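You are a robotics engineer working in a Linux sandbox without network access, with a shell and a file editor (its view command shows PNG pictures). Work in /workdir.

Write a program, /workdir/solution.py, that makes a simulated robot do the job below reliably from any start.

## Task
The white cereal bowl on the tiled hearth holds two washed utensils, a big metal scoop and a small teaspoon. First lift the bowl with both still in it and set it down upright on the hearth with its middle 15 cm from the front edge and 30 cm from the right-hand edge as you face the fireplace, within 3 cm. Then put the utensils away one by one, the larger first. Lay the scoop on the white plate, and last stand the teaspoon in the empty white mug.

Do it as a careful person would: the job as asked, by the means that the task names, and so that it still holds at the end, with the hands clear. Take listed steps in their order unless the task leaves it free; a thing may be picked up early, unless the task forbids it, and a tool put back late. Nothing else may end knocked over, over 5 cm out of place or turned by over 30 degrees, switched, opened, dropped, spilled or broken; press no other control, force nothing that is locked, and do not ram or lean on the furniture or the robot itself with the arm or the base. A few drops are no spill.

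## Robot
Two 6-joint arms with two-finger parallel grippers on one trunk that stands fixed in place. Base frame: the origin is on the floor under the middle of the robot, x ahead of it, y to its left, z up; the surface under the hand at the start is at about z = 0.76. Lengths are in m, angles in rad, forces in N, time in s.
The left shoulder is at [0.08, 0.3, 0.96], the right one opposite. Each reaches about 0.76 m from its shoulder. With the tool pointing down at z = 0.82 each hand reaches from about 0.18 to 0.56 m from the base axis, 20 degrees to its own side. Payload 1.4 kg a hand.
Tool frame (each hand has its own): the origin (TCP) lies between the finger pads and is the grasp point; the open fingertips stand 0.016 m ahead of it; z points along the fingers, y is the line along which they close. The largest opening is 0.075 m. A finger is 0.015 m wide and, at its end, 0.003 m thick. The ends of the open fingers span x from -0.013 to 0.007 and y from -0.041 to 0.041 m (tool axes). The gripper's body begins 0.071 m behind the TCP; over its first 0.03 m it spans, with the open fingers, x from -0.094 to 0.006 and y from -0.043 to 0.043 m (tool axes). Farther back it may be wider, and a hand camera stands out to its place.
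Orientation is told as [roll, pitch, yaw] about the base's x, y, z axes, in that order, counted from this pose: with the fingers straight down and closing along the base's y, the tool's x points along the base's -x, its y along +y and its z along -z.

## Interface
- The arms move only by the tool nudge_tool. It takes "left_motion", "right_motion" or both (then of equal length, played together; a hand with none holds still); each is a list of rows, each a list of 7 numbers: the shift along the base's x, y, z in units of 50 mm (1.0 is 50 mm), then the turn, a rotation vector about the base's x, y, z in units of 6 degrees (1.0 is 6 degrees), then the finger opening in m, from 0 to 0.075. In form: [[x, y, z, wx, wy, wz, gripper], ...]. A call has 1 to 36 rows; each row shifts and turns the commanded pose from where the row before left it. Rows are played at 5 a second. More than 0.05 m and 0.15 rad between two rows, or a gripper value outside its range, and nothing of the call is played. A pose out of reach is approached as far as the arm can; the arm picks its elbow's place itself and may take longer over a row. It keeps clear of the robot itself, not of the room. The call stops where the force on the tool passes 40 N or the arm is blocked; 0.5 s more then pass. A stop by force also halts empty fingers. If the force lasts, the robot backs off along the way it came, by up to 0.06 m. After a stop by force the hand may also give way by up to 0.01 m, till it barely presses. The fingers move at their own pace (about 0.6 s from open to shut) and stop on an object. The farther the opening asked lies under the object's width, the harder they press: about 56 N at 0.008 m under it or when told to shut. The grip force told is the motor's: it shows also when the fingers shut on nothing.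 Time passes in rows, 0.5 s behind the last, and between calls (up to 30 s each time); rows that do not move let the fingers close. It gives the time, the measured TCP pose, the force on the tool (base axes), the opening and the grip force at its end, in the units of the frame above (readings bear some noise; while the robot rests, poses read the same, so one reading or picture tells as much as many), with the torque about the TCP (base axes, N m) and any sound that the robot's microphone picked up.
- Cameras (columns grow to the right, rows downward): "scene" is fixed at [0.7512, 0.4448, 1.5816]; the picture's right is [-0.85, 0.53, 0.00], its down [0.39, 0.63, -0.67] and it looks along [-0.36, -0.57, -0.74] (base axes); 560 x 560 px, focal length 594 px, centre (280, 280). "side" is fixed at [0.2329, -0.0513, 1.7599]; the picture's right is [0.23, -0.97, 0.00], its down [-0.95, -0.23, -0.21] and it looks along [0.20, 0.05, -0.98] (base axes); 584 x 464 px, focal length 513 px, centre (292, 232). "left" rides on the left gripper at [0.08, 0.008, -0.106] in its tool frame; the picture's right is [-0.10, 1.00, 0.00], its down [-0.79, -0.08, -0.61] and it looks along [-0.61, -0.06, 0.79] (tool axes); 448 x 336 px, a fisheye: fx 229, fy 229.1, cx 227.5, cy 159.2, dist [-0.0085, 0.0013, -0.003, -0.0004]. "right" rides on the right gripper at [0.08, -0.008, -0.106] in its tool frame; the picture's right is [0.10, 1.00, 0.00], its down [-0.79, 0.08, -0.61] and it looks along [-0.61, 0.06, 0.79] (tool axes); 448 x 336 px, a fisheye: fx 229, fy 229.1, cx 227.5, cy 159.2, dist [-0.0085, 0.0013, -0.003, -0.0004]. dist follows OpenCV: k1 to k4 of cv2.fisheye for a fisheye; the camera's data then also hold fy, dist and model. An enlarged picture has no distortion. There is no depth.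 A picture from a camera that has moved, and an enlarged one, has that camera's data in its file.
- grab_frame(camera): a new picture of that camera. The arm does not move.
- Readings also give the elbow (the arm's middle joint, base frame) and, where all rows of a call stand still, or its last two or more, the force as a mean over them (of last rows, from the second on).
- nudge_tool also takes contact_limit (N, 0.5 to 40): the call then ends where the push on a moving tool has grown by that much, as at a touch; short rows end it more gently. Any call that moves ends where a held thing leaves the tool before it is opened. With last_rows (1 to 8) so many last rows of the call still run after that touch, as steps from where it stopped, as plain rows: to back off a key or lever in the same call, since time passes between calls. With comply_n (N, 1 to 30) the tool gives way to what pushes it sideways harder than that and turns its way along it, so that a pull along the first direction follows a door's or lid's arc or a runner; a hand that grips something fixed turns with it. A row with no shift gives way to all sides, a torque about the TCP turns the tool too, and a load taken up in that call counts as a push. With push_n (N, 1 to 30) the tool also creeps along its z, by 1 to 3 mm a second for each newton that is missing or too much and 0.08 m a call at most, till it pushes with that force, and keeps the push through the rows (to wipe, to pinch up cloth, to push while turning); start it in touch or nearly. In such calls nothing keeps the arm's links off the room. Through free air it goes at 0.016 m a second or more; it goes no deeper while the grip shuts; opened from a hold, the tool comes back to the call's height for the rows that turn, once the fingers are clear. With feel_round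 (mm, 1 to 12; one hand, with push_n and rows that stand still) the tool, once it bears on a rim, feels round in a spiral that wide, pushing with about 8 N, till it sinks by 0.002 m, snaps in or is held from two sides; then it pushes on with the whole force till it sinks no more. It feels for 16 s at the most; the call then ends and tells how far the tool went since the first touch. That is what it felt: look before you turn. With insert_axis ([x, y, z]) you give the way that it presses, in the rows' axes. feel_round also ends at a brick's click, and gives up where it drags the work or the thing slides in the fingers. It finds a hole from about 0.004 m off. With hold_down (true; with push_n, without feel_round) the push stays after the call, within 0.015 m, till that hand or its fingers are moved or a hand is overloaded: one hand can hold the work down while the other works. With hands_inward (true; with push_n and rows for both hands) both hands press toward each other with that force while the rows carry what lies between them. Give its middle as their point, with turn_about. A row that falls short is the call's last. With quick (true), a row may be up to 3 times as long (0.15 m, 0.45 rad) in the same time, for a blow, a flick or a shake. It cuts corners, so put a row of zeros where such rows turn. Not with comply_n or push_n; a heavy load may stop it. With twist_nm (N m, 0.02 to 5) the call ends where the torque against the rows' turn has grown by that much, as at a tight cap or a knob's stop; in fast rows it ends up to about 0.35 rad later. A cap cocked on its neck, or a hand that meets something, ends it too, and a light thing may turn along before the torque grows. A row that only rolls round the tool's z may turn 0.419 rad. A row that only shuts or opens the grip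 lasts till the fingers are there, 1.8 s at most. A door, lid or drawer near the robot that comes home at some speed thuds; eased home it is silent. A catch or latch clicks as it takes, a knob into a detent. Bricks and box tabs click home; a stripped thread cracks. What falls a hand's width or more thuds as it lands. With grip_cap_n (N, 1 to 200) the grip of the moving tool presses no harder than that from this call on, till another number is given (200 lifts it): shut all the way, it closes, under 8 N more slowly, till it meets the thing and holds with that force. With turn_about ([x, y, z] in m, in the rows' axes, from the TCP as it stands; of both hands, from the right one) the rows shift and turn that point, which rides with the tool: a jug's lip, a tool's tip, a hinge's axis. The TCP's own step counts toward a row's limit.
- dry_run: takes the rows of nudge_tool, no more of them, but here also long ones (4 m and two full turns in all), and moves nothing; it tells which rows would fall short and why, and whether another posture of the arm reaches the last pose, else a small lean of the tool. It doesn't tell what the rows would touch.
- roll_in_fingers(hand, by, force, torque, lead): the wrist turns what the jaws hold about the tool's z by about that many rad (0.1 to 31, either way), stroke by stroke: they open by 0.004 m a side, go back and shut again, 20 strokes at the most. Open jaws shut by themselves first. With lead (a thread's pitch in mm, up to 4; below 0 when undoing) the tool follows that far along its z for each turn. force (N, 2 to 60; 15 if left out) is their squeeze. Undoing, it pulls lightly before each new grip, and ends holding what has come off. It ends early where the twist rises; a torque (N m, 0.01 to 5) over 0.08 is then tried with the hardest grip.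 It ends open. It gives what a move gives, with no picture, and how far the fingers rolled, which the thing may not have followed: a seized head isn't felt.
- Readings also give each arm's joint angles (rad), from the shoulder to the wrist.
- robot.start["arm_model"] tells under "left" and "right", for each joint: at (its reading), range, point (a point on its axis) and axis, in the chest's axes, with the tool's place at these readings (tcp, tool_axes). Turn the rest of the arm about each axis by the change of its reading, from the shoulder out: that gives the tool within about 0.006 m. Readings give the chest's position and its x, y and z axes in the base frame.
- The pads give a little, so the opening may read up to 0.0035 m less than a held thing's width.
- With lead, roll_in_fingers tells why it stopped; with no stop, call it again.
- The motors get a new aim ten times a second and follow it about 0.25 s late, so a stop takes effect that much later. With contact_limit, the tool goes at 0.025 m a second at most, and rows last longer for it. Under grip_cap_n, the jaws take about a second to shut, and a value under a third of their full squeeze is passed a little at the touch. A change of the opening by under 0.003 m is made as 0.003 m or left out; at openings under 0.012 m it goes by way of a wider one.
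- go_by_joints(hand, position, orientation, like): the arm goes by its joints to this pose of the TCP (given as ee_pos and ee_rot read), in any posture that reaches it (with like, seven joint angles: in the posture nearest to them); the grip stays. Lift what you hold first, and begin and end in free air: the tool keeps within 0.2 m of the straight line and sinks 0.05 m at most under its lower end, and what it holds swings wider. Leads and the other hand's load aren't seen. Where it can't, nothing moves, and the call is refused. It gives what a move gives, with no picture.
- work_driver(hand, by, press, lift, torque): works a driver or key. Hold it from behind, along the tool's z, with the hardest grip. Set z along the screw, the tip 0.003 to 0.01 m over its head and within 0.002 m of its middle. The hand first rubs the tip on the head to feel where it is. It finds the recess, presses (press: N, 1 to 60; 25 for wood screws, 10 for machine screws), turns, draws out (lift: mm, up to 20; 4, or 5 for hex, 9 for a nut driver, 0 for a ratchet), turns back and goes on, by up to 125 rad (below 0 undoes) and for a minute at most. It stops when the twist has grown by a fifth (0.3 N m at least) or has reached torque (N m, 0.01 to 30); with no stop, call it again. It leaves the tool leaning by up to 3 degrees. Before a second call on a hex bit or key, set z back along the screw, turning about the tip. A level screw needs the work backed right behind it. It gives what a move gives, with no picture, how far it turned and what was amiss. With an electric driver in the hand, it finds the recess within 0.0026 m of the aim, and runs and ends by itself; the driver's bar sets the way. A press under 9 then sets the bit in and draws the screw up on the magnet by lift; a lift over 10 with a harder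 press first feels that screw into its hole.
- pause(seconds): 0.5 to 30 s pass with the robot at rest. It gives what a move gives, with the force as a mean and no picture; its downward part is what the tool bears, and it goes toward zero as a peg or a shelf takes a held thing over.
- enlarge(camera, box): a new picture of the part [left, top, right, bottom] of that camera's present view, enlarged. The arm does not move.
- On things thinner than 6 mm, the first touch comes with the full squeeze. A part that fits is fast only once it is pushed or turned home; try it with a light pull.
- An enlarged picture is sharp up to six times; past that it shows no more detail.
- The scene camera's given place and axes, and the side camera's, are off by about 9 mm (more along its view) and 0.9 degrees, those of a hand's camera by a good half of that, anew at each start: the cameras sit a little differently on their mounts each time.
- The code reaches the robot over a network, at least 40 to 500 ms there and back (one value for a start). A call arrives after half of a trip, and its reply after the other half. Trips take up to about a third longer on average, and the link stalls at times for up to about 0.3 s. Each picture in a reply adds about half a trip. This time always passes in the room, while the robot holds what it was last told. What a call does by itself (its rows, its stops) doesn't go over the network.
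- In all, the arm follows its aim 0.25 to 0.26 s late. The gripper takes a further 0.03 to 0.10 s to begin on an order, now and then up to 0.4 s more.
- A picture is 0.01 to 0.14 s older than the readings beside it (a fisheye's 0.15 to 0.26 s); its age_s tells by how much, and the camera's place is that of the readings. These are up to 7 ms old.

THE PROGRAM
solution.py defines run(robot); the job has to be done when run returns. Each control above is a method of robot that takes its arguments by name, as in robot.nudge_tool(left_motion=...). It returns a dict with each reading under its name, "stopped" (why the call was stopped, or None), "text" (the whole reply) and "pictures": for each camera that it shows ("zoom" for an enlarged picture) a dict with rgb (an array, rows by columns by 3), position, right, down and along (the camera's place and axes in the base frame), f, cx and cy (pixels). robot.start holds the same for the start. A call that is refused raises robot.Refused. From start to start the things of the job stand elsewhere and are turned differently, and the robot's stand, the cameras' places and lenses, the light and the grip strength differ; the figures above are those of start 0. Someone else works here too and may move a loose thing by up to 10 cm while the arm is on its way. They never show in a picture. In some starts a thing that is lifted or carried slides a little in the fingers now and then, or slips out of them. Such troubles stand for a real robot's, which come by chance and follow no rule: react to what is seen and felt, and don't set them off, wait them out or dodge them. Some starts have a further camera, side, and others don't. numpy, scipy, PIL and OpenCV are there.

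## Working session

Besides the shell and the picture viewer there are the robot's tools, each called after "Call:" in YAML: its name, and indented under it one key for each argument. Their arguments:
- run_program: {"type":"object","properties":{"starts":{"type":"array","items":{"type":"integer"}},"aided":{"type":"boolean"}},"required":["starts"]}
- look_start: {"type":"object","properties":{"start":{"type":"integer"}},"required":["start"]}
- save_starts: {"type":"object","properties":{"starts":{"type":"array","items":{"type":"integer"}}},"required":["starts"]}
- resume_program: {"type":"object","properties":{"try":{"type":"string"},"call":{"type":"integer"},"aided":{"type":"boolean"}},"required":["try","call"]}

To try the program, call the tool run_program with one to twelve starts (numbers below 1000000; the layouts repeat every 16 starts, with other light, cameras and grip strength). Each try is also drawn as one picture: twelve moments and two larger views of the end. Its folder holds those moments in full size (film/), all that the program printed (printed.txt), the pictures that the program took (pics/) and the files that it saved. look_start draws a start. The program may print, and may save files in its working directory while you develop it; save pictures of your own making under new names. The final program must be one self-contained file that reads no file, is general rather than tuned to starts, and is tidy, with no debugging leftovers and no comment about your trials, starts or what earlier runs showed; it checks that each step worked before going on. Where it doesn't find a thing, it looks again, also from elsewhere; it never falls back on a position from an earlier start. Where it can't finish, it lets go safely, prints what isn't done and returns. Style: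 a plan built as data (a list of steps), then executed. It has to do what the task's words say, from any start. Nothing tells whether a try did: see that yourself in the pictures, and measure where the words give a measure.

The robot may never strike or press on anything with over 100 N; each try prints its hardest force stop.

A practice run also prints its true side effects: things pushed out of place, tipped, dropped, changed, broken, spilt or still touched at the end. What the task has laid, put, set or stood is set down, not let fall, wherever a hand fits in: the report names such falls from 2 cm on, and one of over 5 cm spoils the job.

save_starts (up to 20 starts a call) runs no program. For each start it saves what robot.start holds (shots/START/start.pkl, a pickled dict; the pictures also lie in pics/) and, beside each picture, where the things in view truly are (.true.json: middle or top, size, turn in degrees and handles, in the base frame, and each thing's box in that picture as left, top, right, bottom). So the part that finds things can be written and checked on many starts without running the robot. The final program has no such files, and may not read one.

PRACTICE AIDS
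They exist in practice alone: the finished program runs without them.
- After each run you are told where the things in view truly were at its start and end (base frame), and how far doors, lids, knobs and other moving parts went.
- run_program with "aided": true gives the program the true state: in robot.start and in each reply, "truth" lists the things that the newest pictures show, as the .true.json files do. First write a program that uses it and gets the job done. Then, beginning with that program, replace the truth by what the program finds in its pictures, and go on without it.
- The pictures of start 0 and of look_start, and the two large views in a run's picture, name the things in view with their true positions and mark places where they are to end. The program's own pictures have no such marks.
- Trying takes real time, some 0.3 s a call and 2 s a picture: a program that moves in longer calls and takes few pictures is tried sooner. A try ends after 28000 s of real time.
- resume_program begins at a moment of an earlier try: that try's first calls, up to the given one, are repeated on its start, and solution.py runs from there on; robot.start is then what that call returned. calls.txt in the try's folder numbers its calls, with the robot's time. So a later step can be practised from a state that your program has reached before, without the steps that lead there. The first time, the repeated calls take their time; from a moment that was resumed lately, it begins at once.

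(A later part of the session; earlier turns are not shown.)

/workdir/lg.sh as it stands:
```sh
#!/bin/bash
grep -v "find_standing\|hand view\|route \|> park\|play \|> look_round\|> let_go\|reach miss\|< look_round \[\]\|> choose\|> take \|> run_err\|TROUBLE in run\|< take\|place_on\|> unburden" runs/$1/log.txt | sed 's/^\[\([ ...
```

```bash
cd /workdir; ./lg.sh 044_start179 170 | grep -v "held bowl\|peer\|take_stock\|choose None" | cut -c1-165 | head -110
```

```text
0 > survey
18 #15 lying scoop v[7] sc0.34 seen0.75 ag0.75 2nd0.00 (0.789 0.378 0.841 hd-33 dip2 up0.99) ERR(-1 -1 0) yaw-0 3s
18 #16 hearth (0.717 -0.377 0.760 hd43 dip-0 up1.00) [2.104 2.233] [-0.005  0.001  0.     0.     0.     0.   ]
20 #23 lying scoop v[9] sc0.36 seen0.75 ag0.78 2nd0.00 (0.788 0.378 0.840 hd-33 dip2 up0.99) ERR(-2 -1 -1) yaw-0 
23 #26 lying scoop v[9, 10] sc0.54 seen1.32 ag0.63 2nd0.28 (0.789 0.379 0.840 hd-34 dip-1 up0.99) ERR(-2 -0 -3) yaw-1 5s
23 #27 lying spoon v[9] sc0.14 seen0.24 ag0.91 2nd0.00 (0.735 0.385 0.808 hd-52 dip13 up0.95) ERR(-15 10 -16) yaw-5 
23 < choose Way(left cost9.77 grasp[-0.054 -0.041  0.054] place(0.622 -0.056 0.760 hd-2 dip-0 up1.00)) 7s
32 fingers 0.0 w0.0106
33 > bring bowl left [ 0.567 -0.095  0.814]
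41 > set_down bowl left [ 0.566 -0.097  0.813]
47 fingers 0.04 w0.0395
51 #69 lying scoop v[20] sc0.34 seen0.79 ag0.81 2nd0.00 (0.667 -0.055 0.844 hd-35 dip1 up0.99) ERR(1 1 3) yaw1 
54 #72 lying scoop v[20, 21] sc0.52 seen1.46 ag0.64 2nd0.28 (0.662 -0.056 0.838 hd-36 dip2 up0.99) ERR(-4 0 -3) yaw0 6s
54 #73 lying spoon v[20] sc0.14 seen0.22 ag0.94 2nd0.00 (0.618 -0.057 0.815 hd-63 dip9 up-0.98) ERR(-7 -2 -9) yaw-14 
54 < choose Way(right cost2.77 grasp[-0.054 -0.041  0.054] place(0.622 -0.056 0.760 hd73 dip-0 up1.00)) 6s
62 fingers 0.0 w0.0106
63 > bring bowl right [ 0.646 -0.12   0.814]
70 > set_down bowl right [ 0.65  -0.118  0.81 ]
76 fingers 0.04 w0.0403
80 #111 lying scoop v[31] sc0.24 seen0.76 ag0.64 2nd0.00 (0.616 -0.014 0.822 hd43 dip2 up0.99) ERR(-17 -4 -19) yaw-0 4s
83 #114 lying scoop v[31, 32] sc0.45 seen1.41 ag0.59 2nd0.34 (0.627 -0.012 0.837 hd45 dip2 up0.99) ERR(-6 -3 -4) yaw2 7s
83 #115 lying spoon v[31] sc0.14 seen0.68 ag0.40 2nd0.00 (0.616 -0.101 0.806 hd42 dip37 up0.53) ERR(-6 -50 -18) yaw13 3s
83 < choose Way(left cost1.12 grasp[0.045 0.    0.   ] place(0.547 0.463 0.816 hd45 dip-14 up0.97)) 0s
86 #120 lying scoop v[34, 33] sc0.34 seen1.10 ag0.59 2nd0.19 (0.630 -0.013 0.839 hd43 dip2 up0.99) ERR(-4 -3 -2) yaw-0 5s
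91 fingers 0.0 w0.0205
92 > bring scoop left [0.578 0.494 0.827]
95 #127 held scoop v[36, 35] sc0.26 seen0.88 ag0.59 2nd0.13 (0.631 -0.013 0.879 hd43 dip2 up0.99) ERR(-4 -3 -2) yaw0 
99 #135 held scoop v[39, 38] sc0.32 seen0.95 ag0.62 2nd0.08 (0.552 0.462 0.853 hd46 dip-13 up0.97) ERR(-3 -3 -2) yaw-0 
99 > set_down scoop left [0.578 0.495 0.825]
106 fingers 0.045 w0.0448
110 #158 lying scoop v[42] sc0.26 seen0.80 ag0.65 2nd0.00 (0.563 0.464 0.784 hd37 dip-3 up0.98) ERR(-9 1 -7) yaw-1 4s
111 #159 lying spoon v[43] sc0.25 seen0.71 ag0.67 2nd0.00 (0.592 -0.063 0.798 hd40 dip26 up0.85) ERR(-29 -12 -27) yaw11 3s
114 #162 lying spoon v[43, 44] sc0.64 seen1.25 ag0.81 2nd0.35 (0.620 -0.055 0.826 hd31 dip-2 up0.95) ERR(-1 -5 1) yaw2 
114 < choose Way(left cost2.83 grasp[-0.051  0.003  0.013] place(0.504 0.159 0.839 hd75 dip90 up0.00)) 0s
117 #167 lying spoon v[46, 45] sc0.47 seen1.04 ag0.74 2nd0.30 (0.620 -0.054 0.823 hd31 dip-6 up0.96) ERR(-1 -4 -2) yaw2 
117 ! TROUBLE in take the teaspoon lies otherwise than it seemed to
118 fingers 0.03 w0.0296
122 #176 lying scoop v[48] sc0.25 seen0.80 ag0.66 2nd0.00 (0.566 0.461 0.788 hd37 dip-2 up1.00) ERR(-5 -2 -2) yaw-1 4s
123 #177 lying spoon v[49] sc0.26 seen0.63 ag0.77 2nd0.00 (0.612 -0.058 0.816 hd33 dip4 up0.98) ERR(-10 -7 -9) yaw4 3s
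126 #180 lying spoon v[49, 50] sc0.57 seen1.30 ag0.73 2nd0.33 (0.621 -0.053 0.822 hd30 dip-4 up0.98) ERR(-1 -3 -3) yaw1 
126 < choose Way(right cost4.06 grasp[-0.051  0.     0.014] place(0.550 0.050 0.766 hd30 dip-0 up1.00)) 5s
129 #187 lying spoon v[52, 51] sc0.51 seen1.06 ag0.76 2nd0.32 (0.620 -0.054 0.823 hd31 dip-6 up0.95) ERR(-1 -4 -2) yaw2 
134 fingers 0.0 w0.0068
136 > bring spoon right [0.459 0.05  0.78 ]
139 #195 held spoon v[54, 53] sc0.27 seen0.55 ag0.80 2nd0.09 (0.618 -0.054 0.863 hd31 dip-2 up0.99) ERR(-4 -4 -3) yaw2 
143 #204 held spoon v[57, 56] sc0.24 seen0.53 ag0.72 2nd0.09 (0.505 0.048 0.805 hd-1 dip-0 up1.00) ERR(-2 -2 -1) yaw0 
143 #213 held spoon v[57, 56] sc0.24 seen0.53 ag0.72 2nd0.09 (0.505 0.048 0.805 hd-1 dip-0 up1.00) ERR(-2 -2 -1) yaw0 
143 #222 held spoon v[57, 56] sc0.24 seen0.53 ag0.72 2nd0.09 (0.505 0.048 0.805 hd-1 dip-0 up1.00) ERR(-2 -2 -1) yaw0 
143 #231 held spoon v[57, 56] sc0.24 seen0.53 ag0.72 2nd0.09 (0.505 0.048 0.805 hd-1 dip-0 up1.00) ERR(-2 -2 -1) yaw0 
143 > set_down spoon right [0.462 0.052 0.779]
149 fingers 0.03 w0.0296
153 #254 lying scoop v[60] sc0.28 seen0.84 ag0.67 2nd0.00 (0.591 0.454 0.810 hd65 dip29 up-0.60) ERR(30 -13 32) yaw27 4s
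154 #255 lying spoon v[61] sc0.27 seen0.58 ag0.78 2nd0.00 (0.498 0.048 0.765 hd0 dip-1 up-1.00) ERR(-4 -3 -2) yaw0 
154 < choose Way(left cost4.88 grasp[-0.04  -0.036  0.012] place(0.350 0.200 0.778 hd-120 dip-0 up1.00)) 8s
157 #261 lying scoop v[63, 62] sc0.41 seen1.40 ag0.57 2nd0.26 (0.567 0.460 0.789 hd37 dip-2 up1.00) ERR(-5 -2 -2) yaw-1 4s
157 ! TROUBLE in take the scoop lies otherwise than it seemed to
158 fingers 0.026 w0.0258
162 #270 lying scoop v[65] sc0.25 seen0.79 ag0.67 2nd0.00 (0.571 0.458 0.794 hd37 dip-2 up1.00) ERR(-1 -5 3) yaw-1 4s
163 #271 lying spoon v[66] sc0.28 seen0.57 ag0.81 2nd0.00 (0.496 0.052 0.759 hd0 dip-2 up0.89) ERR(-6 -0 -8) yaw0 
166 #274 lying spoon v[66, 67] sc0.53 seen1.26 ag0.68 2nd0.34 (0.500 0.049 0.770 hd-0 dip-4 up-0.99) ERR(-2 -3 3) yaw-0 
166 < choose Way(left cost2.33 grasp[-0.049 -0.    -0.009] place(0.504 0.159 0.839 hd45 dip90 up0.00)) 0s
169 #278 lying spoon v[69, 68] sc0.45 seen1.08 ag0.69 2nd0.30 (0.501 0.049 0.767 hd-0 dip-5 up1.00) ERR(-1 -2 -0) yaw-0 4s
176 STOP stopped in row 6 (left hand): the held thing left the tool; the commanded pose is now the measured one
178 fingers 0.0 w0.0084
179 STOP stopped in row 12 (left hand): the held thing left the tool; the commanded pose is now the measured one
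180 ! TROUBLE in take the teaspoon is out of the fingers
181 fingers 0.03 w0.0300
185 #294 lying scoop v[71] sc0.24 seen0.79 ag0.66 2nd0.00 (0.571 0.458 0.794 hd37 dip-2 up1.00) ERR(-1 -4 3) yaw-1 4s
186 #295 lying spoon v[72] sc0.29 seen0.57 ag0.83 2nd0.00 (0.499 0.056 0.768 hd-0 dip-3 up0.99) ERR(0 -2 1) yaw-1 
189 #298 lying spoon v[72, 73] sc0.57 seen1.29 ag0.70 2nd0.36 (0.497 0.055 0.764 hd-1 dip-3 up0.99) ERR(-2 -2 -3) yaw-2 
189 < choose Way(left cost2.46 grasp[-0.053  0.     0.013] place(0.504 0.159 0.839 hd-135 dip90 up0.00)) 0s
192 #302 lying spoon v[75, 74] sc0.40 seen0.96 ag0.70 2nd0.22 (0.497 0.056 0.767 hd-0 dip-4 up0.98) ERR(-1 -2 -1) yaw-1 
199 STOP stopped in row 5 (left hand): the force on the tool passed its limit at 40 N (the readings are from after the stop); the commanded pose is now the measured 
201 fingers 0.0 w0.0000
204 #310 lying spoon v[77, 76] sc0.40 seen0.94 ag0.71 2nd0.22 (0.498 0.053 0.767 hd3 dip-5 up1.00) ERR(-2 -2 -0) yaw0 
204 #311 held spoon v[77, 76] sc0.18 seen0.80 ag0.60 2nd0.07 (0.502 0.053 0.786 hd4 dip15 up0.95) ERR(2 -3 19) yaw1 
205 ! TROUBLE in take the teaspoon doesn't come up with the fingers
206 fingers 0.03 w0.0300
210 #321 lying scoop v[79] sc0.25 seen0.79 ag0.66 2nd0.00 (0.570 0.459 0.792 hd37 dip-2 up1.00) ERR(-2 -4 2) yaw-1 4s
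211 #322 lying spoon v[80] sc0.28 seen0.57 ag0.77 2nd0.00 (0.499 0.053 0.769 hd3 dip-2 up-1.00) ERR(-1 -3 2) yaw0 
214 #325 lying spoon v[80, 81] sc0.60 seen1.29 ag0.71 2nd0.34 (0.499 0.052 0.764 hd2 dip-4 up0.99) ERR(-2 -3 -3) yaw-1 
214 < choose Way(left cost2.71 grasp[-0.043  0.     0.013] place(0.504 0.159 0.839 hd-135 dip90 up0.00)) 0s
217 #329 lying spoon v[83, 82] sc0.36 seen0.97 ag0.66 2nd0.22 (0.498 0.053 0.767 hd3 dip-5 up1.00) ERR(-2 -2 -0) yaw-0 3s
224 STOP stopped in row 4 (left hand): the force on the tool passed its limit at 40 N (the readings are from after the stop); the commanded pose is now the measured 
226 fingers 0.0 w0.0061
227 > bring spoon left [0.494 0.15  0.882]
230 #338 held spoon v[85, 84] sc0.20 seen0.48 ag0.70 2nd0.04 (0.500 0.054 0.804 hd4 dip-5 up0.87) ERR(-2 1 -3) yaw-0 
235 #348 held spoon v[88, 87] sc0.16 seen0.55 ag0.67 2nd0.01 (0.499 0.162 0.946 hd-153 dip88 up0.01) ERR(-2 -2 3) yaw-169 
235 #356 held spoon v[88, 87] sc0.21 seen0.55 ag0.67 2nd0.01 (0.498 0.162 0.946 hd-152 dip88 up0.02) ERR(-3 -2 3) yaw-168 
235 #364 held spoon v[88, 87] sc0.21 seen0.55 ag0.67 2nd0.01 (0.498 0.162 0.946 hd-153 dip88 up0.02) ERR(-3 -2 3) yaw-169 
235 #372 held spoon v[88, 87] sc0.21 seen0.55 ag0.67 2nd0.01 (0.498 0.162 0.946 hd-153 dip88 up0.02) ERR(-3 -2 3) yaw-169 
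235 > set_down spoon left [0.495 0.146 0.881]
240 fingers 0.03 w0.0296
244 #393 lying scoop v[91] sc0.25 seen0.84 ag0.65 2nd0.00 (0.578 0.458 0.797 hd39 dip3 up0.75) ERR(7 -5 9) yaw1 4s
245 #394 lying spoon v[92] sc0.04 seen0.20 ag0.47 2nd0.00 (0.459 0.189 0.758 hd22 dip-6 up0.81) ERR(-70 14 -76) yaw167 
245 #395 in_mug spoon v[92] sc0.14 seen0.23 ag0.83 2nd0.00 (0.512 0.171 0.835 hd127 dip66 up0.39) ERR(-17 -4 2) yaw-88 
248 #398 lying spoon v[92, 93] sc-0.00 seen0.84 ag0.27 2nd0.06 (0.464 0.188 0.771 hd-155 dip-6 up0.83) ERR(-65 14 -63) yaw-10 6s
248 #399 in_mug spoon v[92, 93] sc0.18 seen0.46 ag0.59 2nd0.07 (0.517 0.163 0.827 hd-133 dip60 up-0.49) ERR(-13 -12 -6) yaw12 
248 END pics 94 cpu 284.289501005 MB 408
```

```bash
cd /workdir; awk -F'[][ ]' '$2>=194 && $2<=203 || $2>=219 && $2<=227 || $2>=171 && $2<=179' runs/044_start179/log.txt | grep -v "#" | cut -c1-230; cat src/l_watch.py
```

```text
[171 t=572]   reach miss [ 0.047 -0.127  0.86   0.024 -0.068 -0.084] F [-6.7  6.1  0.2]
[175 t=578]   reach miss [ 1.07  -1.286  2.665 -0.226 -0.292 -0.26 ] F [ 0.7 -1.   4.8]
[176 t=581]   STOP stopped in row 6 (left hand): the held thing left the tool; the commanded pose is now the measured one
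[178 t=588]   fingers 0.0 w0.0084
[179 t=591]   STOP stopped in row 12 (left hand): the held thing left the tool; the commanded pose is now the measured one
[194 t=631]   reach miss [ 0.382 -0.499 -0.299 -0.014  0.012 -0.008] F [-1.4  4.   0.9]
[198 t=638]   reach miss [-0.777 -1.342  5.276  0.474 -0.06  -0.505] F [-8.5  3.3 13.1]
[199 t=640]   STOP stopped in row 5 (left hand): the force on the tool passed its limit at 40 N (the readings are from after the stop); the commanded pose is now the measured one
[201 t=642]   fingers 0.0 w0.0000
[202 t=646]   play 19 tool [0.448 0.043 0.821] F [-0.4 -0.6  2. ] w0.0000
[203 t=646]   hand view [76] left placed doubt0.2 [-0.872 -0.846  0.486 -0.125  0.044 -0.353]
[219 t=695]   reach miss [ 0.19  -0.096 -0.763  0.111 -0.145  0.144] F [-0.7 -0.7  3.7]
[223 t=702]   reach miss [-1.314 -1.284  5.503  0.367 -0.204 -0.47 ] F [-13.3   5.5  18.8]
[224 t=704]   STOP stopped in row 4 (left hand): the force on the tool passed its limit at 40 N (the readings are from after the stop); the commanded pose is now the measured one
[226 t=706]   fingers 0.0 w0.0061
[227 t=710]   play 18 tool [0.456 0.051 0.819] F [1.7 0.  2.3] w0.0061
[227 t=710]  < take Way(left cost3.15 grasp[-0.043  0.002  0.012] place(0.504 0.159 0.839 hd-150 dip90 up0.00)) 4s
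[227 t=710]  > bring spoon left [0.494 0.15  0.882]
[227 t=710]   > look_round spoon left .

# ----------------------------------------------------------------------------- keeping track of things

# Poses of the left hand (place, azimuth, lean, roll); the right hand's are their mirror images.
RAISED = (0.42, 0.3, 0.98), 0, 0.12, 0
SURVEY = [((0.58, 0.28, 1.05), 0, 0.6, 1.8), ((0.56, 0.1, 1.05), -0.4, 0.65, -1.8)]
PARKED = (0.28, 0.55, 0.98), 0.9, 0.3, 0
LABELS = {"bowl": "bowl", "plate": "plate", "mug": "mug", "scoop": "scoop", "spoon": "teaspoon"}
# The least score and agreement of a sighting that can be believed.
CONVINCING = {"bowl": (0.07, 0.36), "plate": (0.1, 0.45), "mug": (0.12, 0.45), "glass": (0.08, 0.33),
              "shaker": (0.17, 0.42), "scoop": (0.17, 0.48), "spoon": (0.14, 0.55)}
CONVINCING_HELD = {"bowl": (0.04, 0.36), "scoop": (0.1, 0.45), "spoon": (0.08, 0.45)}
CONVINCING_IN_MUG = 0.16, 0.35  # for the teaspoon, once it has been let go there
SECOND_VIEW = 0.09  # one view doesn't tell how far off a thing is: another has to bear out this much of it
IN_REACH = (0.75, 0), 0.6  # middle and half the side of the square in which things are looked for


class Trouble(Exception):
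    """Something is not as a step needs it."""


def hand_pose(arm, place, azimuth, lean, roll):
    sign = 1 if arm.side == "left" else -1
    return tool_pose(np.multiply(place, [1, sign, 1]), sign * azimuth, lean, sign * roll)


class Watcher:
    """Finds the hearth and the things on it, and keeps the room up to date."""

    def __init__(self, robot):
        self.robot = robot
        self.setbacks = Trouble, robot.Refused, ValueError  # the last from a fit that has nothing to go by
        self.arms = {side: Arm(robot, side) for side in ("left", "right")}
        self.sight, self.room = Sight(robot, self.arms), Room()
        self.bowl_fell, self.witnesses = False, {name: [] for name in UTENSILS}

    def other_balls(self, arm):
        other = next(other for other in self.arms.values() if other is not arm)
        return other.balls(other.tool, WIDE)

    def route(self, arm, start, end, load):
        finder = level_route if "bowl" in load else free_route
        return finder(arm, self.room.having(**dict.fromkeys(load)), start, end, load, self.other_balls(arm))

    def travel(self, arm, tool):
        path, cost = self.route(arm, arm.tool, tool, arm.load)
        if cost >= BARRED:
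            raise Trouble("there is no clear way for the arm")
        stop = arm.follow(path, STEADY if "bowl" in arm.load else EASY if arm.load else BRISK)
        if stop and not arm.load:
            raise Trouble(stop)

    def park(self, arm):
        """Take an empty hand out of the way; if it is hemmed in, straight up first."""
        home = hand_pose(arm, *PARKED)
        for _ in range(4):
            try:
                if arm.miss(home) > 0.04:
                    self.travel(arm, home)
                return
            except Trouble:
                arm.follow(line(arm.tool, shifted(arm.tool, 0.04 * UP)), STEADY)

    def peer(self, point, turns=0):
        """A picture of a point from an empty hand's camera close by, in a list; turns picks another side."""
        azimuth, lean, roll, far = combinations(SPINS[6:19], np.arange(0, 1.1, 0.2), np.arange(-6, 7) * 0.3,
                                                [0.22, 0.3]).T
        axes = tool_pose(np.zeros(3), azimuth, lean, roll)
        options = []
        for arm in (arm for arm in self.arms.values() if not arm.load):
            cameras, spare = axes @ arm.mount, self.other_balls(arm)
            rays = cameras[:, :3, :3] @ unit([0, -0.33, 1])
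            tools = shifted(axes, point - far[:, None] * rays - cameras[:, :3, 3])
            costs = 2 * rays[:, 2] + 0.1 * np.abs(roll) + far + 0.8 * bool(turns) * rays @ heading(2.1 * turns)
            for ahead in np.linspace(0.05, 0.2, 6):
                gaps = np.linalg.norm((point - ahead * rays)[:, None] - spare[:, :3], axis=-1) - spare[:, 3]
                costs += 30 * np.maximum(0.035 - gaps.min(1), 0)
            costs += BARRED * ((arm.margin(tools) < 0.15) | (self.room.arm_gaps(arm, tools, WIDE, spare) < 0.04))
            options.append((costs.min(), tools[costs.argmin()], arm))
        cost, tool, arm = min(options, key=lambda option: option[0])
        if cost > BARRED / 2:
            return []
        arm.opening, views = WIDE, []
        with contextlib.suppress(Trouble):
            self.travel(arm, tool)
            views.append(self.sight.view(arm.side))
        self.park(arm)
        return views

    def believe(self, name, sighting):
        score, agrees = CONVINCING[name]
        convincing = sighting.beats(score, agrees) or name in CROCKERY and sighting.beats(2 * score, 0.8 * agrees)
        if convincing:
            self.room = self.room.having(**{name: sighting.at})
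        return convincing

    def discover(self, name, views):
        """Look for a standing thing all over the hearth."""
        sighting = find_standing(name, views, self.room.things, *IN_REACH)
        plain = sighting.score > 2 * CONVINCING[name][0]
        if plain:
            self.room = self.room.having(**{name: sighting.at})
        return plain

    def survey(self):
        """Look over the hearth with every camera: for its corner, the crockery and whatever else is there."""
        views = []
        self.sight.anchor(self.robot.start["pictures"])
        for arm in self.arms.values():
            arm.opening = WIDE
            if arm.tool[2, 3] < RAISED[0][2] - 0.03:
                arm.follow(line(arm.tool, shifted(arm.tool, (0, 0, 0.06))), BRISK)
            self.travel(arm, hand_pose(arm, *RAISED))
            if not self.sight.fixed and not self.sight.anchor(self.sight.fresh_pictures()):
                raise Trouble("no fixed camera shows the hearth's tiles")
            own = [self.sight.view(arm.side)]
            for spot in SURVEY:
                self.travel(arm, hand_pose(arm, *spot))
                own.append(self.sight.view(arm.side))
            arm.fingers = finger_shift(own, arm.mount, arm.width)
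            views += [self.sight.mask(view) for view in own if view.placed]
            self.park(arm)
        overview = self.sight.overview()
        views += overview
        for name in CROCKERY:
            if not any(self.discover(name, views + (self.peer(np.r_[spot, LEVEL + 0.1]) if spot else []))
                       for spot in (None, (0.5, 0.3), (0.65, 0), (0.5, -0.3))):
                raise Trouble(f"the {name} is not to be seen")
        self.discover("shaker", views)
        self.discover("glass", overview)  # it shows too faintly to the hands' cameras
        bowl = self.room.middle("bowl")
        self.locate_utensil("scoop", self.sight.close_ups(bowl, 0.15), bowl, 0.06)
        for turns in range(3):
            hearth, plainness = find_hearth(views, self.sight.tiles)
            self.room.clutter = find_clutter(views, self.room.things, self.sight.tiles, hearth)
            if plainness.min() > 1.0:
                self.room.hearth = self.sight.hearth = hearth
                return
            views += self.peer(carry(hearth, np.array([[0.12, 0.05 + 0.05 * turns, 0.05]]))[0], turns)
        raise Trouble("the hearth's edges are not plain to see")

    def locate_crockery(self, name, views):
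        """Bring a standing thing's place up to date. True if it was found, None if its place is hidden."""
        things = self.room.things
        find = find_fallen if name == "bowl" and self.bowl_fell else find_standing
        sighting = find(name, views, things, things[name][:3, 3], 0.01)
        if sighting.agrees > 0.6 and self.believe(name, sighting):
            return True
        farther = find(name, views, things, things[name][:3, 3], 0.22)
        if farther.score > max(sighting.score + 0.05, 1.5 * CONVINCING[name][0]) and self.believe(name, farther):
            move = farther.at[:3, 3] - things[name][:3, 3]
            riders = [rider for rider in UTENSILS if name in CROCKERY
                      and self.room.having(**{name: things[name]}).within(rider, name)]
            self.room = self.room.having(**{rider: shifted(things[rider], move) for rider in riders})
            return True
        return self.believe(name, sighting) or (None if sighting.seen < 0.25 else False)

    def sight_utensil(self, name, views, middle, radius):
        things = self.room.things
        sightings = [find_lying(name, views, things, middle, radius)]
        if name == "spoon" and np.linalg.norm((things["mug"][:3, 3] - middle)[:2]) < radius + 0.04:
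            sightings.append(find_in_mug(views, things))
        return max(sightings, key=lambda sighting: sighting.score)

    def locate_utensil(self, name, views, middle, radius, sides=()):
        """Bring a utensil's pose up to date; True if it was found.

        While no second view bears the sighting out, a hand looks from these sides too.
        """
        if not views:
            return False
        sighting = self.sight_utensil(name, views, middle, radius)
        room = self.room.having(**{name: sighting.at})
        if not (self.room.within(name, "mug") and room.within(name, "mug") and sighting.beats(*CONVINCING_IN_MUG)):
            if not sighting.beats(*CONVINCING[name]):
                return False
            if sides and sighting.second < SECOND_VIEW:
                views = views + self.peer(room.middle(name), sides[0])
                return self.locate_utensil(name, views, middle, radius, sides[1:])
        self.room, self.witnesses[name] = room, views
        return True

    def search(self, name, overview):
        """Look for a utensil that isn't plain to see where it was: round about, then from a hand."""
        last = self.room.middle(name if name in self.room.things else "bowl")
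        spots = [last] + [self.room.things[other][:3, 3] for other in ("bowl", "mug", "plate")]
        for turns, spot in enumerate(spots):
            views = self.peer(spot, turns)
            if self.locate_utensil(name, views + self.sight.close_ups(spot, 0.15), spot, 0.06, (turns + 1, turns + 2)):
                return
            if turns == 0 or np.linalg.norm(spot - last) > 0.12:
                hint = self.sight_utensil(name, views + (self.sight.close_ups(spot, 0.32) or overview), spot, 0.25)
                spot = carry(hint.at, SHAPES[name].middle[None])[0]
                if self.locate_utensil(name, self.peer(spot) + self.sight.close_ups(spot, 0.15), spot, 0.04, (1, 2)):
                    return
        raise Trouble(f"the {LABELS[name]} is not to be seen")

    def take_stock(self):
        """With the hands parked, see where everything is now."""
        overview = self.sight.overview()
        for name in self.room.things.keys() & set(BYSTANDERS):
            self.locate_crockery(name, overview)
        for name in CROCKERY:
            middle = self.room.middle(name)
            if (name != "bowl" or not self.bowl_fell) and self.locate_crockery(name, overview):
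                continue
            if not any(self.locate_crockery(name, overview + self.peer(middle, turns)) for turns in range(3)):
                raise Trouble(f"the {name} is not to be seen")
        seen_at, views = np.zeros(3), []
        for name in UTENSILS:
            middle = self.room.middle(name if name in self.room.things else "bowl")
            if np.linalg.norm(middle - seen_at) > 0.06:
                seen_at, views = middle, self.sight.close_ups(middle, 0.15)
            is_next = self.room.within("scoop", "plate") == (name == "spoon")
            found = self.locate_utensil(name, views, middle, 0.05, (0, 1) if is_next else ())
            if not found and not (name == "spoon" and self.room.within("scoop", "bowl")):  # it can hide there
                self.search(name, overview)
```

```bash
cd /workdir; for r in $(ls runs | grep "^02[5-9]\|^03\|^04"); do [ -f runs/$r/log.txt ] && grep -v "#\|hand view\|route" runs/$r/log.txt | awk -v r=$r '/> take spoon/{t=1} /lying spoon/{l=$0} t&&/reach miss/{m=$0} t&&/STOP/{s=s" STOP:"substr($0,index($0,"hand):")+7,14)} t&&/fingers 0.0 /{w=$NF} t&&/play/{p=$0} t&&(/< take/||/TROUBLE in take/){ sub(/.*reach miss/,"",m); if (w!="") print r, m, w, s, (/TROUBLE/?"TROUBLE":"ok"), substr(p,index(p,"tool"),26); t=0; s="";w="";m=""}'; done | awk '{print}' | sed 's/  */ /g' | awk '{z=$0; sub(/.*tool \[[^ ]* +[^ ]* +/,"",z); if (z+0<0.83 || /TROUBLE/) print}' | cut -c1-200; grep -n "def _ltake\|reach miss" dbg.py
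```

```text
027_start1 [ 0.378 -0.516 0.641 -0.014 -0.254 -0.059] F [-5.3 0.2 3.2] w0.0083 ok tool [ 0.499 -0.225 0.863
027_start11 [ 0.414 0.188 0.355 0.202 -0.042 -0.139] F [ 1.6 -0.4 3.5] w0.0076 ok tool [ 0.449 -0.192 0.856
027_start3 [-0.779 0.788 -0.254 0.011 0.055 -0.017] F [-7.9 -2.7 0.1] w0.0022 ok tool [ 0.585 -0.093 0.876
027_start3 [-0.935 0.298 0.139 -0.045 0.083 -0.102] F [-5.3 -3.2 0.8] w0.0072 ok tool [ 0.597 -0.09 0.873
027_start3 [-0.101 -2.473 4.15 -0.009 -0.143 -0.572] F [-3.4 0.3 6.7] w0.0079 ok tool [ 0.462 -0.026 0.816
027_start6 [-0.618 -0.219 -0.065 0.123 0.098 0.086] F [-2.3 -0.8 1.4] w0.0078 ok tool [ 0.46 -0.278 0.858
027_start9 [-0.616 -0.045 0.042 0.147 0.268 0.146] F [-0.6 0.3 2.8] w0.0021 ok tool [ 0.438 -0.281 0.856
031_start13 [ 0.492 -0.332 1.878 -0.327 -0.207 0.098] F [1.7 2.1 1.3] w0.0076 ok tool [ 0.392 -0.279 0.869
031_start17 [-0.087 0.257 -0.265 0.032 0.196 -0.124] F [-0.8 -0.6 1.7] w0.0074 ok tool [ 0.464 -0.205 0.863
031_start2 [ 0.636 0.476 0.168 -0.193 -0.236 0.161] F [-1. 0.8 2.1] w0.0076 ok tool [ 0.407 -0.221 0.864
031_start5 [-0.382 0.105 0.421 0.024 0.022 -0.023] F [0.5 1.1 2.7] w0.0081 ok tool [ 0.418 -0.225 0.859
031_start7 [-0.096 -0.336 -2.049 0.043 0.376 0.11 ] F [-0.5 -0.3 0.2] w0.0074 ok tool [ 0.427 -0.216 0.859
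031_start9 [-0.723 -0.717 -0.87 0.171 0.013 -0.229] F [-1. 0.1 2.3] w0.0075 ok tool [ 0.385 -0.264 0.866
033_start17 [ 1.122 -0.368 0.219 0.06 -0.323 0.015] F [1.5 0.5 2.1] w0.0077 ok tool [ 0.547 -0.225 0.878
034_start16 [-0.268 -1.214 -0.814 -0.118 0.111 0.11 ] F [-3.3 0.9 -0.3] w0.0083 ok tool [ 0.49 -0.267 0.878
034_start21 [ 0.263 1.094 0.687 0.021 -0.153 0.301] F [-0.1 -0.5 3.7] w0.0022 ok tool [ 0.489 -0.241 0.862
034_start23 [-0.476 -0.809 -1.712 -0.07 0.027 -0.269] F [-2.3 -0.3 0.5] w0.0085 ok tool [ 0.404 -0.231 0.869
034_start27 [ 0.794 0.053 0.766 0.003 -0.342 -0.159] F [-0.3 -1. 3. ] w0.0022 ok tool [ 0.432 -0.192 0.854
034_start28 [ 0.787 0.237 1.752 0.005 0.208 -0.008] F [ 1.2 -0.5 3.2] w0.0074 ok tool [ 0.456 -0.295 0.853
034_start30 [-0.889 -0.211 -1.189 0.036 -0.036 0.04 ] F [-6.9 -1.1 2.5] w0.0018 ok tool [ 0.493 -0.228 0.862
034_start30 [-0.336 0.809 -0.008 0.055 0.035 -0.123] F [-0.2 -0.6 0.7] w0.0057 ok tool [ 0.406 -0.001 0.908
034_start31 [-0.49 0.633 -1.01 0.012 0.292 -0.034] F [-1. 0.2 1.6] w0.0020 ok tool [ 0.533 -0.202 0.873
034_start31 [ 0.134 0.34 -0.267 -0.082 -0.045 0.088] F [-4. -2. 2.2] w0.0076 ok tool [ 0.478 -0.191 0.851
034_start35 [ 2.127 -0.908 0.773 -0.297 -0.201 -0.355] F [-6.1 3.8 1.5] w0.0020 ok tool [ 0.606 -0.046 0.867
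035_start12 [ 0.5 -1.01 0.772 -0.046 -0.219 -0.16 ] F [ 1.1 -0.9 1.7] w0.0077 ok tool [ 0.445 -0.291 0.867
035_start14 [ 0.37 -0.112 -1.33 0.127 0.155 0.081] F [-3.6 -1.9 2.5] w0.0019 ok tool [ 0.451 -0.212 0.864
035_start23 [-1.001 -0.077 -0.848 0.217 -0.097 0.138] F [-1.7 1. 1.8] w0.0082 ok tool [ 0.413 -0.23 0.869
035_start28 [ 0.588 -0.889 -1.321 -0.283 -0.016 -0.007] F [-3.9 -1.2 2.1] w0.0062 ok tool [ 0.369 -0.298 0.868
035_start30 [-0.029 0.505 -0.014 -0.126 0.018 -0.053] F [-0.2 0.1 1.6] w0.0076 ok tool [ 0.44 -0.196 0.859
035_start31 [ 0.653 -1.088 0.746 -0.134 -0.331 -0.163] F [2.8 1.7 2.5] w0.0016 ok tool [ 0.535 -0.198 0.862
036_start15 [ 2.264 0.064 -1.285 0.103 -0.322 0.077] F [0.5 0.6 3.1] w0.0022 ok tool [ 0.526 -0.162 0.855
036_start29 [-0.508 0.28 -1.871 -0.125 -0.071 -0.021] F [-3.5 -0.7 0.4] w0.0075 ok tool [ 0.438 -0.279 0.86 
036_start36 [ 0.807 -0.43 0.966 -0.039 -0.25 0.183] F [1.5 0.5 3.9] w0.0080 ok tool [ 0.531 -0.233 0.864
036_start40 [ 0.314 -1.341 -1.348 -0.398 0.137 0.05 ] F [ 4.1 -5.8 1.2] w0.0074 ok tool [ 0.362 -0.143 0.863
036_start44 [-0.764 -0.751 0.594 -0.089 0.083 -0.095] F [-0.7 1.1 2.5] w0.0081 ok tool [ 0.356 -0.291 0.868
037_start32 [ 0.246 0.326 0.121 -0.017 -0.252 -0.109] F [-0.7 1.1 2.5] w0.0078 ok tool [ 0.411 -0.238 0.858
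037_start36 [ 2.188 0.269 1.557 0.054 -0.46 -0.29 ] F [-1.8 -0.1 4. ] w0.0022 ok tool [ 0.543 -0.223 0.868
037_start38 [-1.322 -0.015 -0.962 -0.052 -0.099 -0.103] F [0.9 1. 2.1] w0.0077 ok tool [ 0.503 -0.272 0.862
037_start43 [ 0.184 -0.499 1.338 0.034 -0.113 -0.157] F [-2.4 -1.3 3. ] w0.0082 ok tool [ 0.446 -0.207 0.856
037_start51 [ 0.295 -0.838 -0.414 -0.3 0.058 -0.156] F [-5.7 3.9 0.9] w0.0074 ok tool [ 0.604 -0.044 0.864
038_start100 [ 1.014 -0.882 -0.855 -0.1 -0.133 0.074] F [0.2 0.7 0.7] w0.0014 ok tool [ 0.529 -0.174 0.877
038_start100 [ 4.496 1.67 -1.105 0.548 -0.966 0.173] F [1.9 0.2 1.9] w0.0073 ok tool [ 0.562 -0.142 0.873
038_start101 [ 0.414 -0.823 0.621 -0.21 -0.232 -0.238] F [-0.8 0. 1.6] w0.0079 ok tool [ 0.416 -0.214 0.866
038_start102 [-0.475 -2.341 -3.996 -0.188 0.415 -0.195] F [-4.1 -1. 3.3] w0.0019 ok tool [ 0.534 -0.256 0.853
038_start103 [ 1.19 0.606 0.622 0.147 -0.311 -0.136] F [-1.3 0.6 2.3] w0.0069 ok tool [ 0.416 -0.223 0.87 
038_start58 [-0.719 1.057 -1.518 0.292 0.195 0.239] F [-5. 3.3 0.8] w0.0080 ok tool [ 0.514 -0.019 0.859
039_start105 [-0.122 0.468 1.039 0.148 -0.1 -0.156] F [0.5 1.7 1.7] w0.0077 ok tool [ 0.38 -0.257 0.863
039_start107 [ 0.03 -0.732 0.749 -0.076 -0.336 0.066] F [-0.4 0. 2.3] w0.0082 ok tool [ 0.465 -0.232 0.858
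039_start108 [-0.312 0.35 0.293 -0.017 -0.224 -0.105] F [ 0.1 -1.1 2.1] w0.0076 ok tool [ 0.449 -0.31 0.858
040_start104 [-0.731 -0.706 -2.072 -0.036 0.267 -0.246] F [-0.5 -0.3 0.1] w0.0079 ok tool [ 0.406 -0.157 0.858
040_start109 [-0.33 -0.628 -1.581 -0.066 0.132 0.195] F [-0.6 -1.6 -0.1] w0.0080 ok tool [ 0.378 -0.265 0.865
040_start110 [-0.402 -0.111 0.412 -0.086 0.126 0.065] F [-3.8 -1.2 4.3] w0.0080 ok tool [ 0.478 -0.227 0.861
040_start111 [ 0.5 -0.045 -0.999 -0.21 -0.11 -0.149] F [-4.4 -1.8 2.4] w0.0020 ok tool [ 0.496 -0.151 0.862
040_start112 [ 0.437 -1.499 1.228 -0.166 0.364 0.101] F [-4.7 -1.9 2.2] w0.0074 ok tool [ 0.462 -0.21 0.861
040_start113 [ 0.274 0.036 1.944 -0.049 0.023 -0.234] F [ 3. -0.3 2.8] w0.0077 ok tool [ 0.508 -0.225 0.862
040_start114 [ 0.442 -0.636 0.302 -0.227 -0.413 -0.073] F [-0.2 0.1 1.4] w0.0078 ok tool [ 0.42 -0.204 0.859
040_start131 [ 1.338 -0.239 1.145 -0.112 -0.412 -0.008] F [-7.7 3.6 0.3] w0.0076 STOP:the held thing TROUBLE tool [ 0.634 -0.032 0.871
042_start131 [ 0.364 0.57 -0.056 0.049 -0.127 0.312] F [-0.8 -1.1 0.7] w0.0034 ok tool [ 0.597 -0.071 0.867
042_start131 [-1.627 1.075 3.717 0.407 0.532 -0.008] F [ 0.4 -1.8 6.8] w0.0015 ok tool [ 0.527 -0.013 0.815
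042_start131 [ 0.466 -0.496 2.69 -0.18 0.076 -0.008] F [-1.5 1.9 6.1] w0.0074 ok tool [0.464 0.085 0.816] F
043_start116 [ 0.695 0.953 0.435 0.421 -0.081 0.048] F [-5. 0.1 3.4] w0.0022 ok tool [ 0.527 -0.239 0.859
043_start117 [ 0.002 -1.549 -1.224 -0.261 0.062 0.274] F [-1.6 0.1 1.5] w0.0079 ok tool [ 0.415 -0.211 0.859
043_start138 [ 1.622 0.141 0.082 -0.083 -0.345 -0.049] F [-10.6 -6.3 0.8] w0.0072 ok tool [ 0.629 -0.013 0.876
043_start147 [-0.204 -1.142 -0.125 -0.017 -0.219 -0.134] F [-6.1 3.4 1. ] w0.0073 ok tool [ 0.615 -0.05 0.871
043_start163 [ 0.155 0.003 -1.303 0.003 -0.077 0.022] F [-8.2 6.1 2.3] w0.0078 ok tool [ 0.586 -0.063 0.867
044_start179 [ 1.381 0.039 1.346 0.035 -0.312 -0.028] F [-5.1 -1.1 0.2] w0.0068 ok tool [ 0.583 -0.073 0.875
044_start179 [ 1.07 -1.286 2.665 -0.226 -0.292 -0.26 ] F [ 0.7 -1. 4.8] w0.0084 STOP:the held thing STOP:the held thing TROUBLE tool [0.453 0.053 0.823] F
044_start179 [-0.777 -1.342 5.276 0.474 -0.06 -0.505] F [-8.5 3.3 13.1] w0.0000 STOP:the force on t TROUBLE tool [0.448 0.043 0.821] F
044_start179 [-1.314 -1.284 5.503 0.367 -0.204 -0.47 ] F [-13.3 5.5 18.8] w0.0061 STOP:the force on t ok tool [0.456 0.051 0.819] F
044_start195 [ 0.266 0.471 -0.737 -0.044 -0.115 0.027] F [0.6 0. 0.5] w0.0048 ok tool [ 0.615 -0.085 0.861
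044_start67 [ 0.595 0.033 0.151 0.073 -0.05 0.024] F [-12. -4.3 1.1] w0.0051 ok tool [ 0.622 -0.064 0.867
044_start67 [-0.7 0.764 3.683 0.126 0.126 0.281] F [-6.4 4.6 13.2] w0.0074 ok tool [0.395 0.102 0.814] F
044_start83 [-0.124 -0.1 -0.135 -0.05 0.214 -0.161] F [-7.9 -3.1 2.4] w0.0056 ok tool [ 0.627 -0.078 0.864
044_start83 [ 0.223 1.468 -0.162 0.111 0.005 0.084] F [-5.8 -2.8 1.3] w0.0057 ok tool [ 0.664 -0.052 0.855
044_start83 [-0.593 0.963 3.835 0.08 0.292 0.654] F [-7.1 6. 10.9] w0.0072 ok tool [0.44 0.05 0.817] F
044_start99 [ 0.553 0.431 -0.242 -0.059 -0.004 -0.02 ] F [-13.4 -4.3 0.6] w0.0049 ok tool [ 0.631 -0.077 0.872
044_start99 [ 1.285 0.234 2.969 -0.074 -0.201 0.162] F [-1.7 2.5 10.1] w0.0071 STOP:the held thing TROUBLE tool [0.38 0.095 0.808] F
044_start99 [-1.76 1.369 4.059 0.35 0.328 -0.131] F [-8.7 5.5 19.7] w0.0000 TROUBLE tool [0.381 0.077 0.815] F
044_start99 [-0.497 0.609 2.878 -0.009 -0.102 0.203] F [-7.3 5.1 12.4] w0.0077 ok tool [0.398 0.082 0.822] F
81:    s=_reach(self,tool,*a,**k); _T.say('reach miss',step_between(tool,self.tool)*np.repeat([1000,1/DEG],3),'F',np.round(_T.last[self.side+'_contact_force'],1)); return s
```

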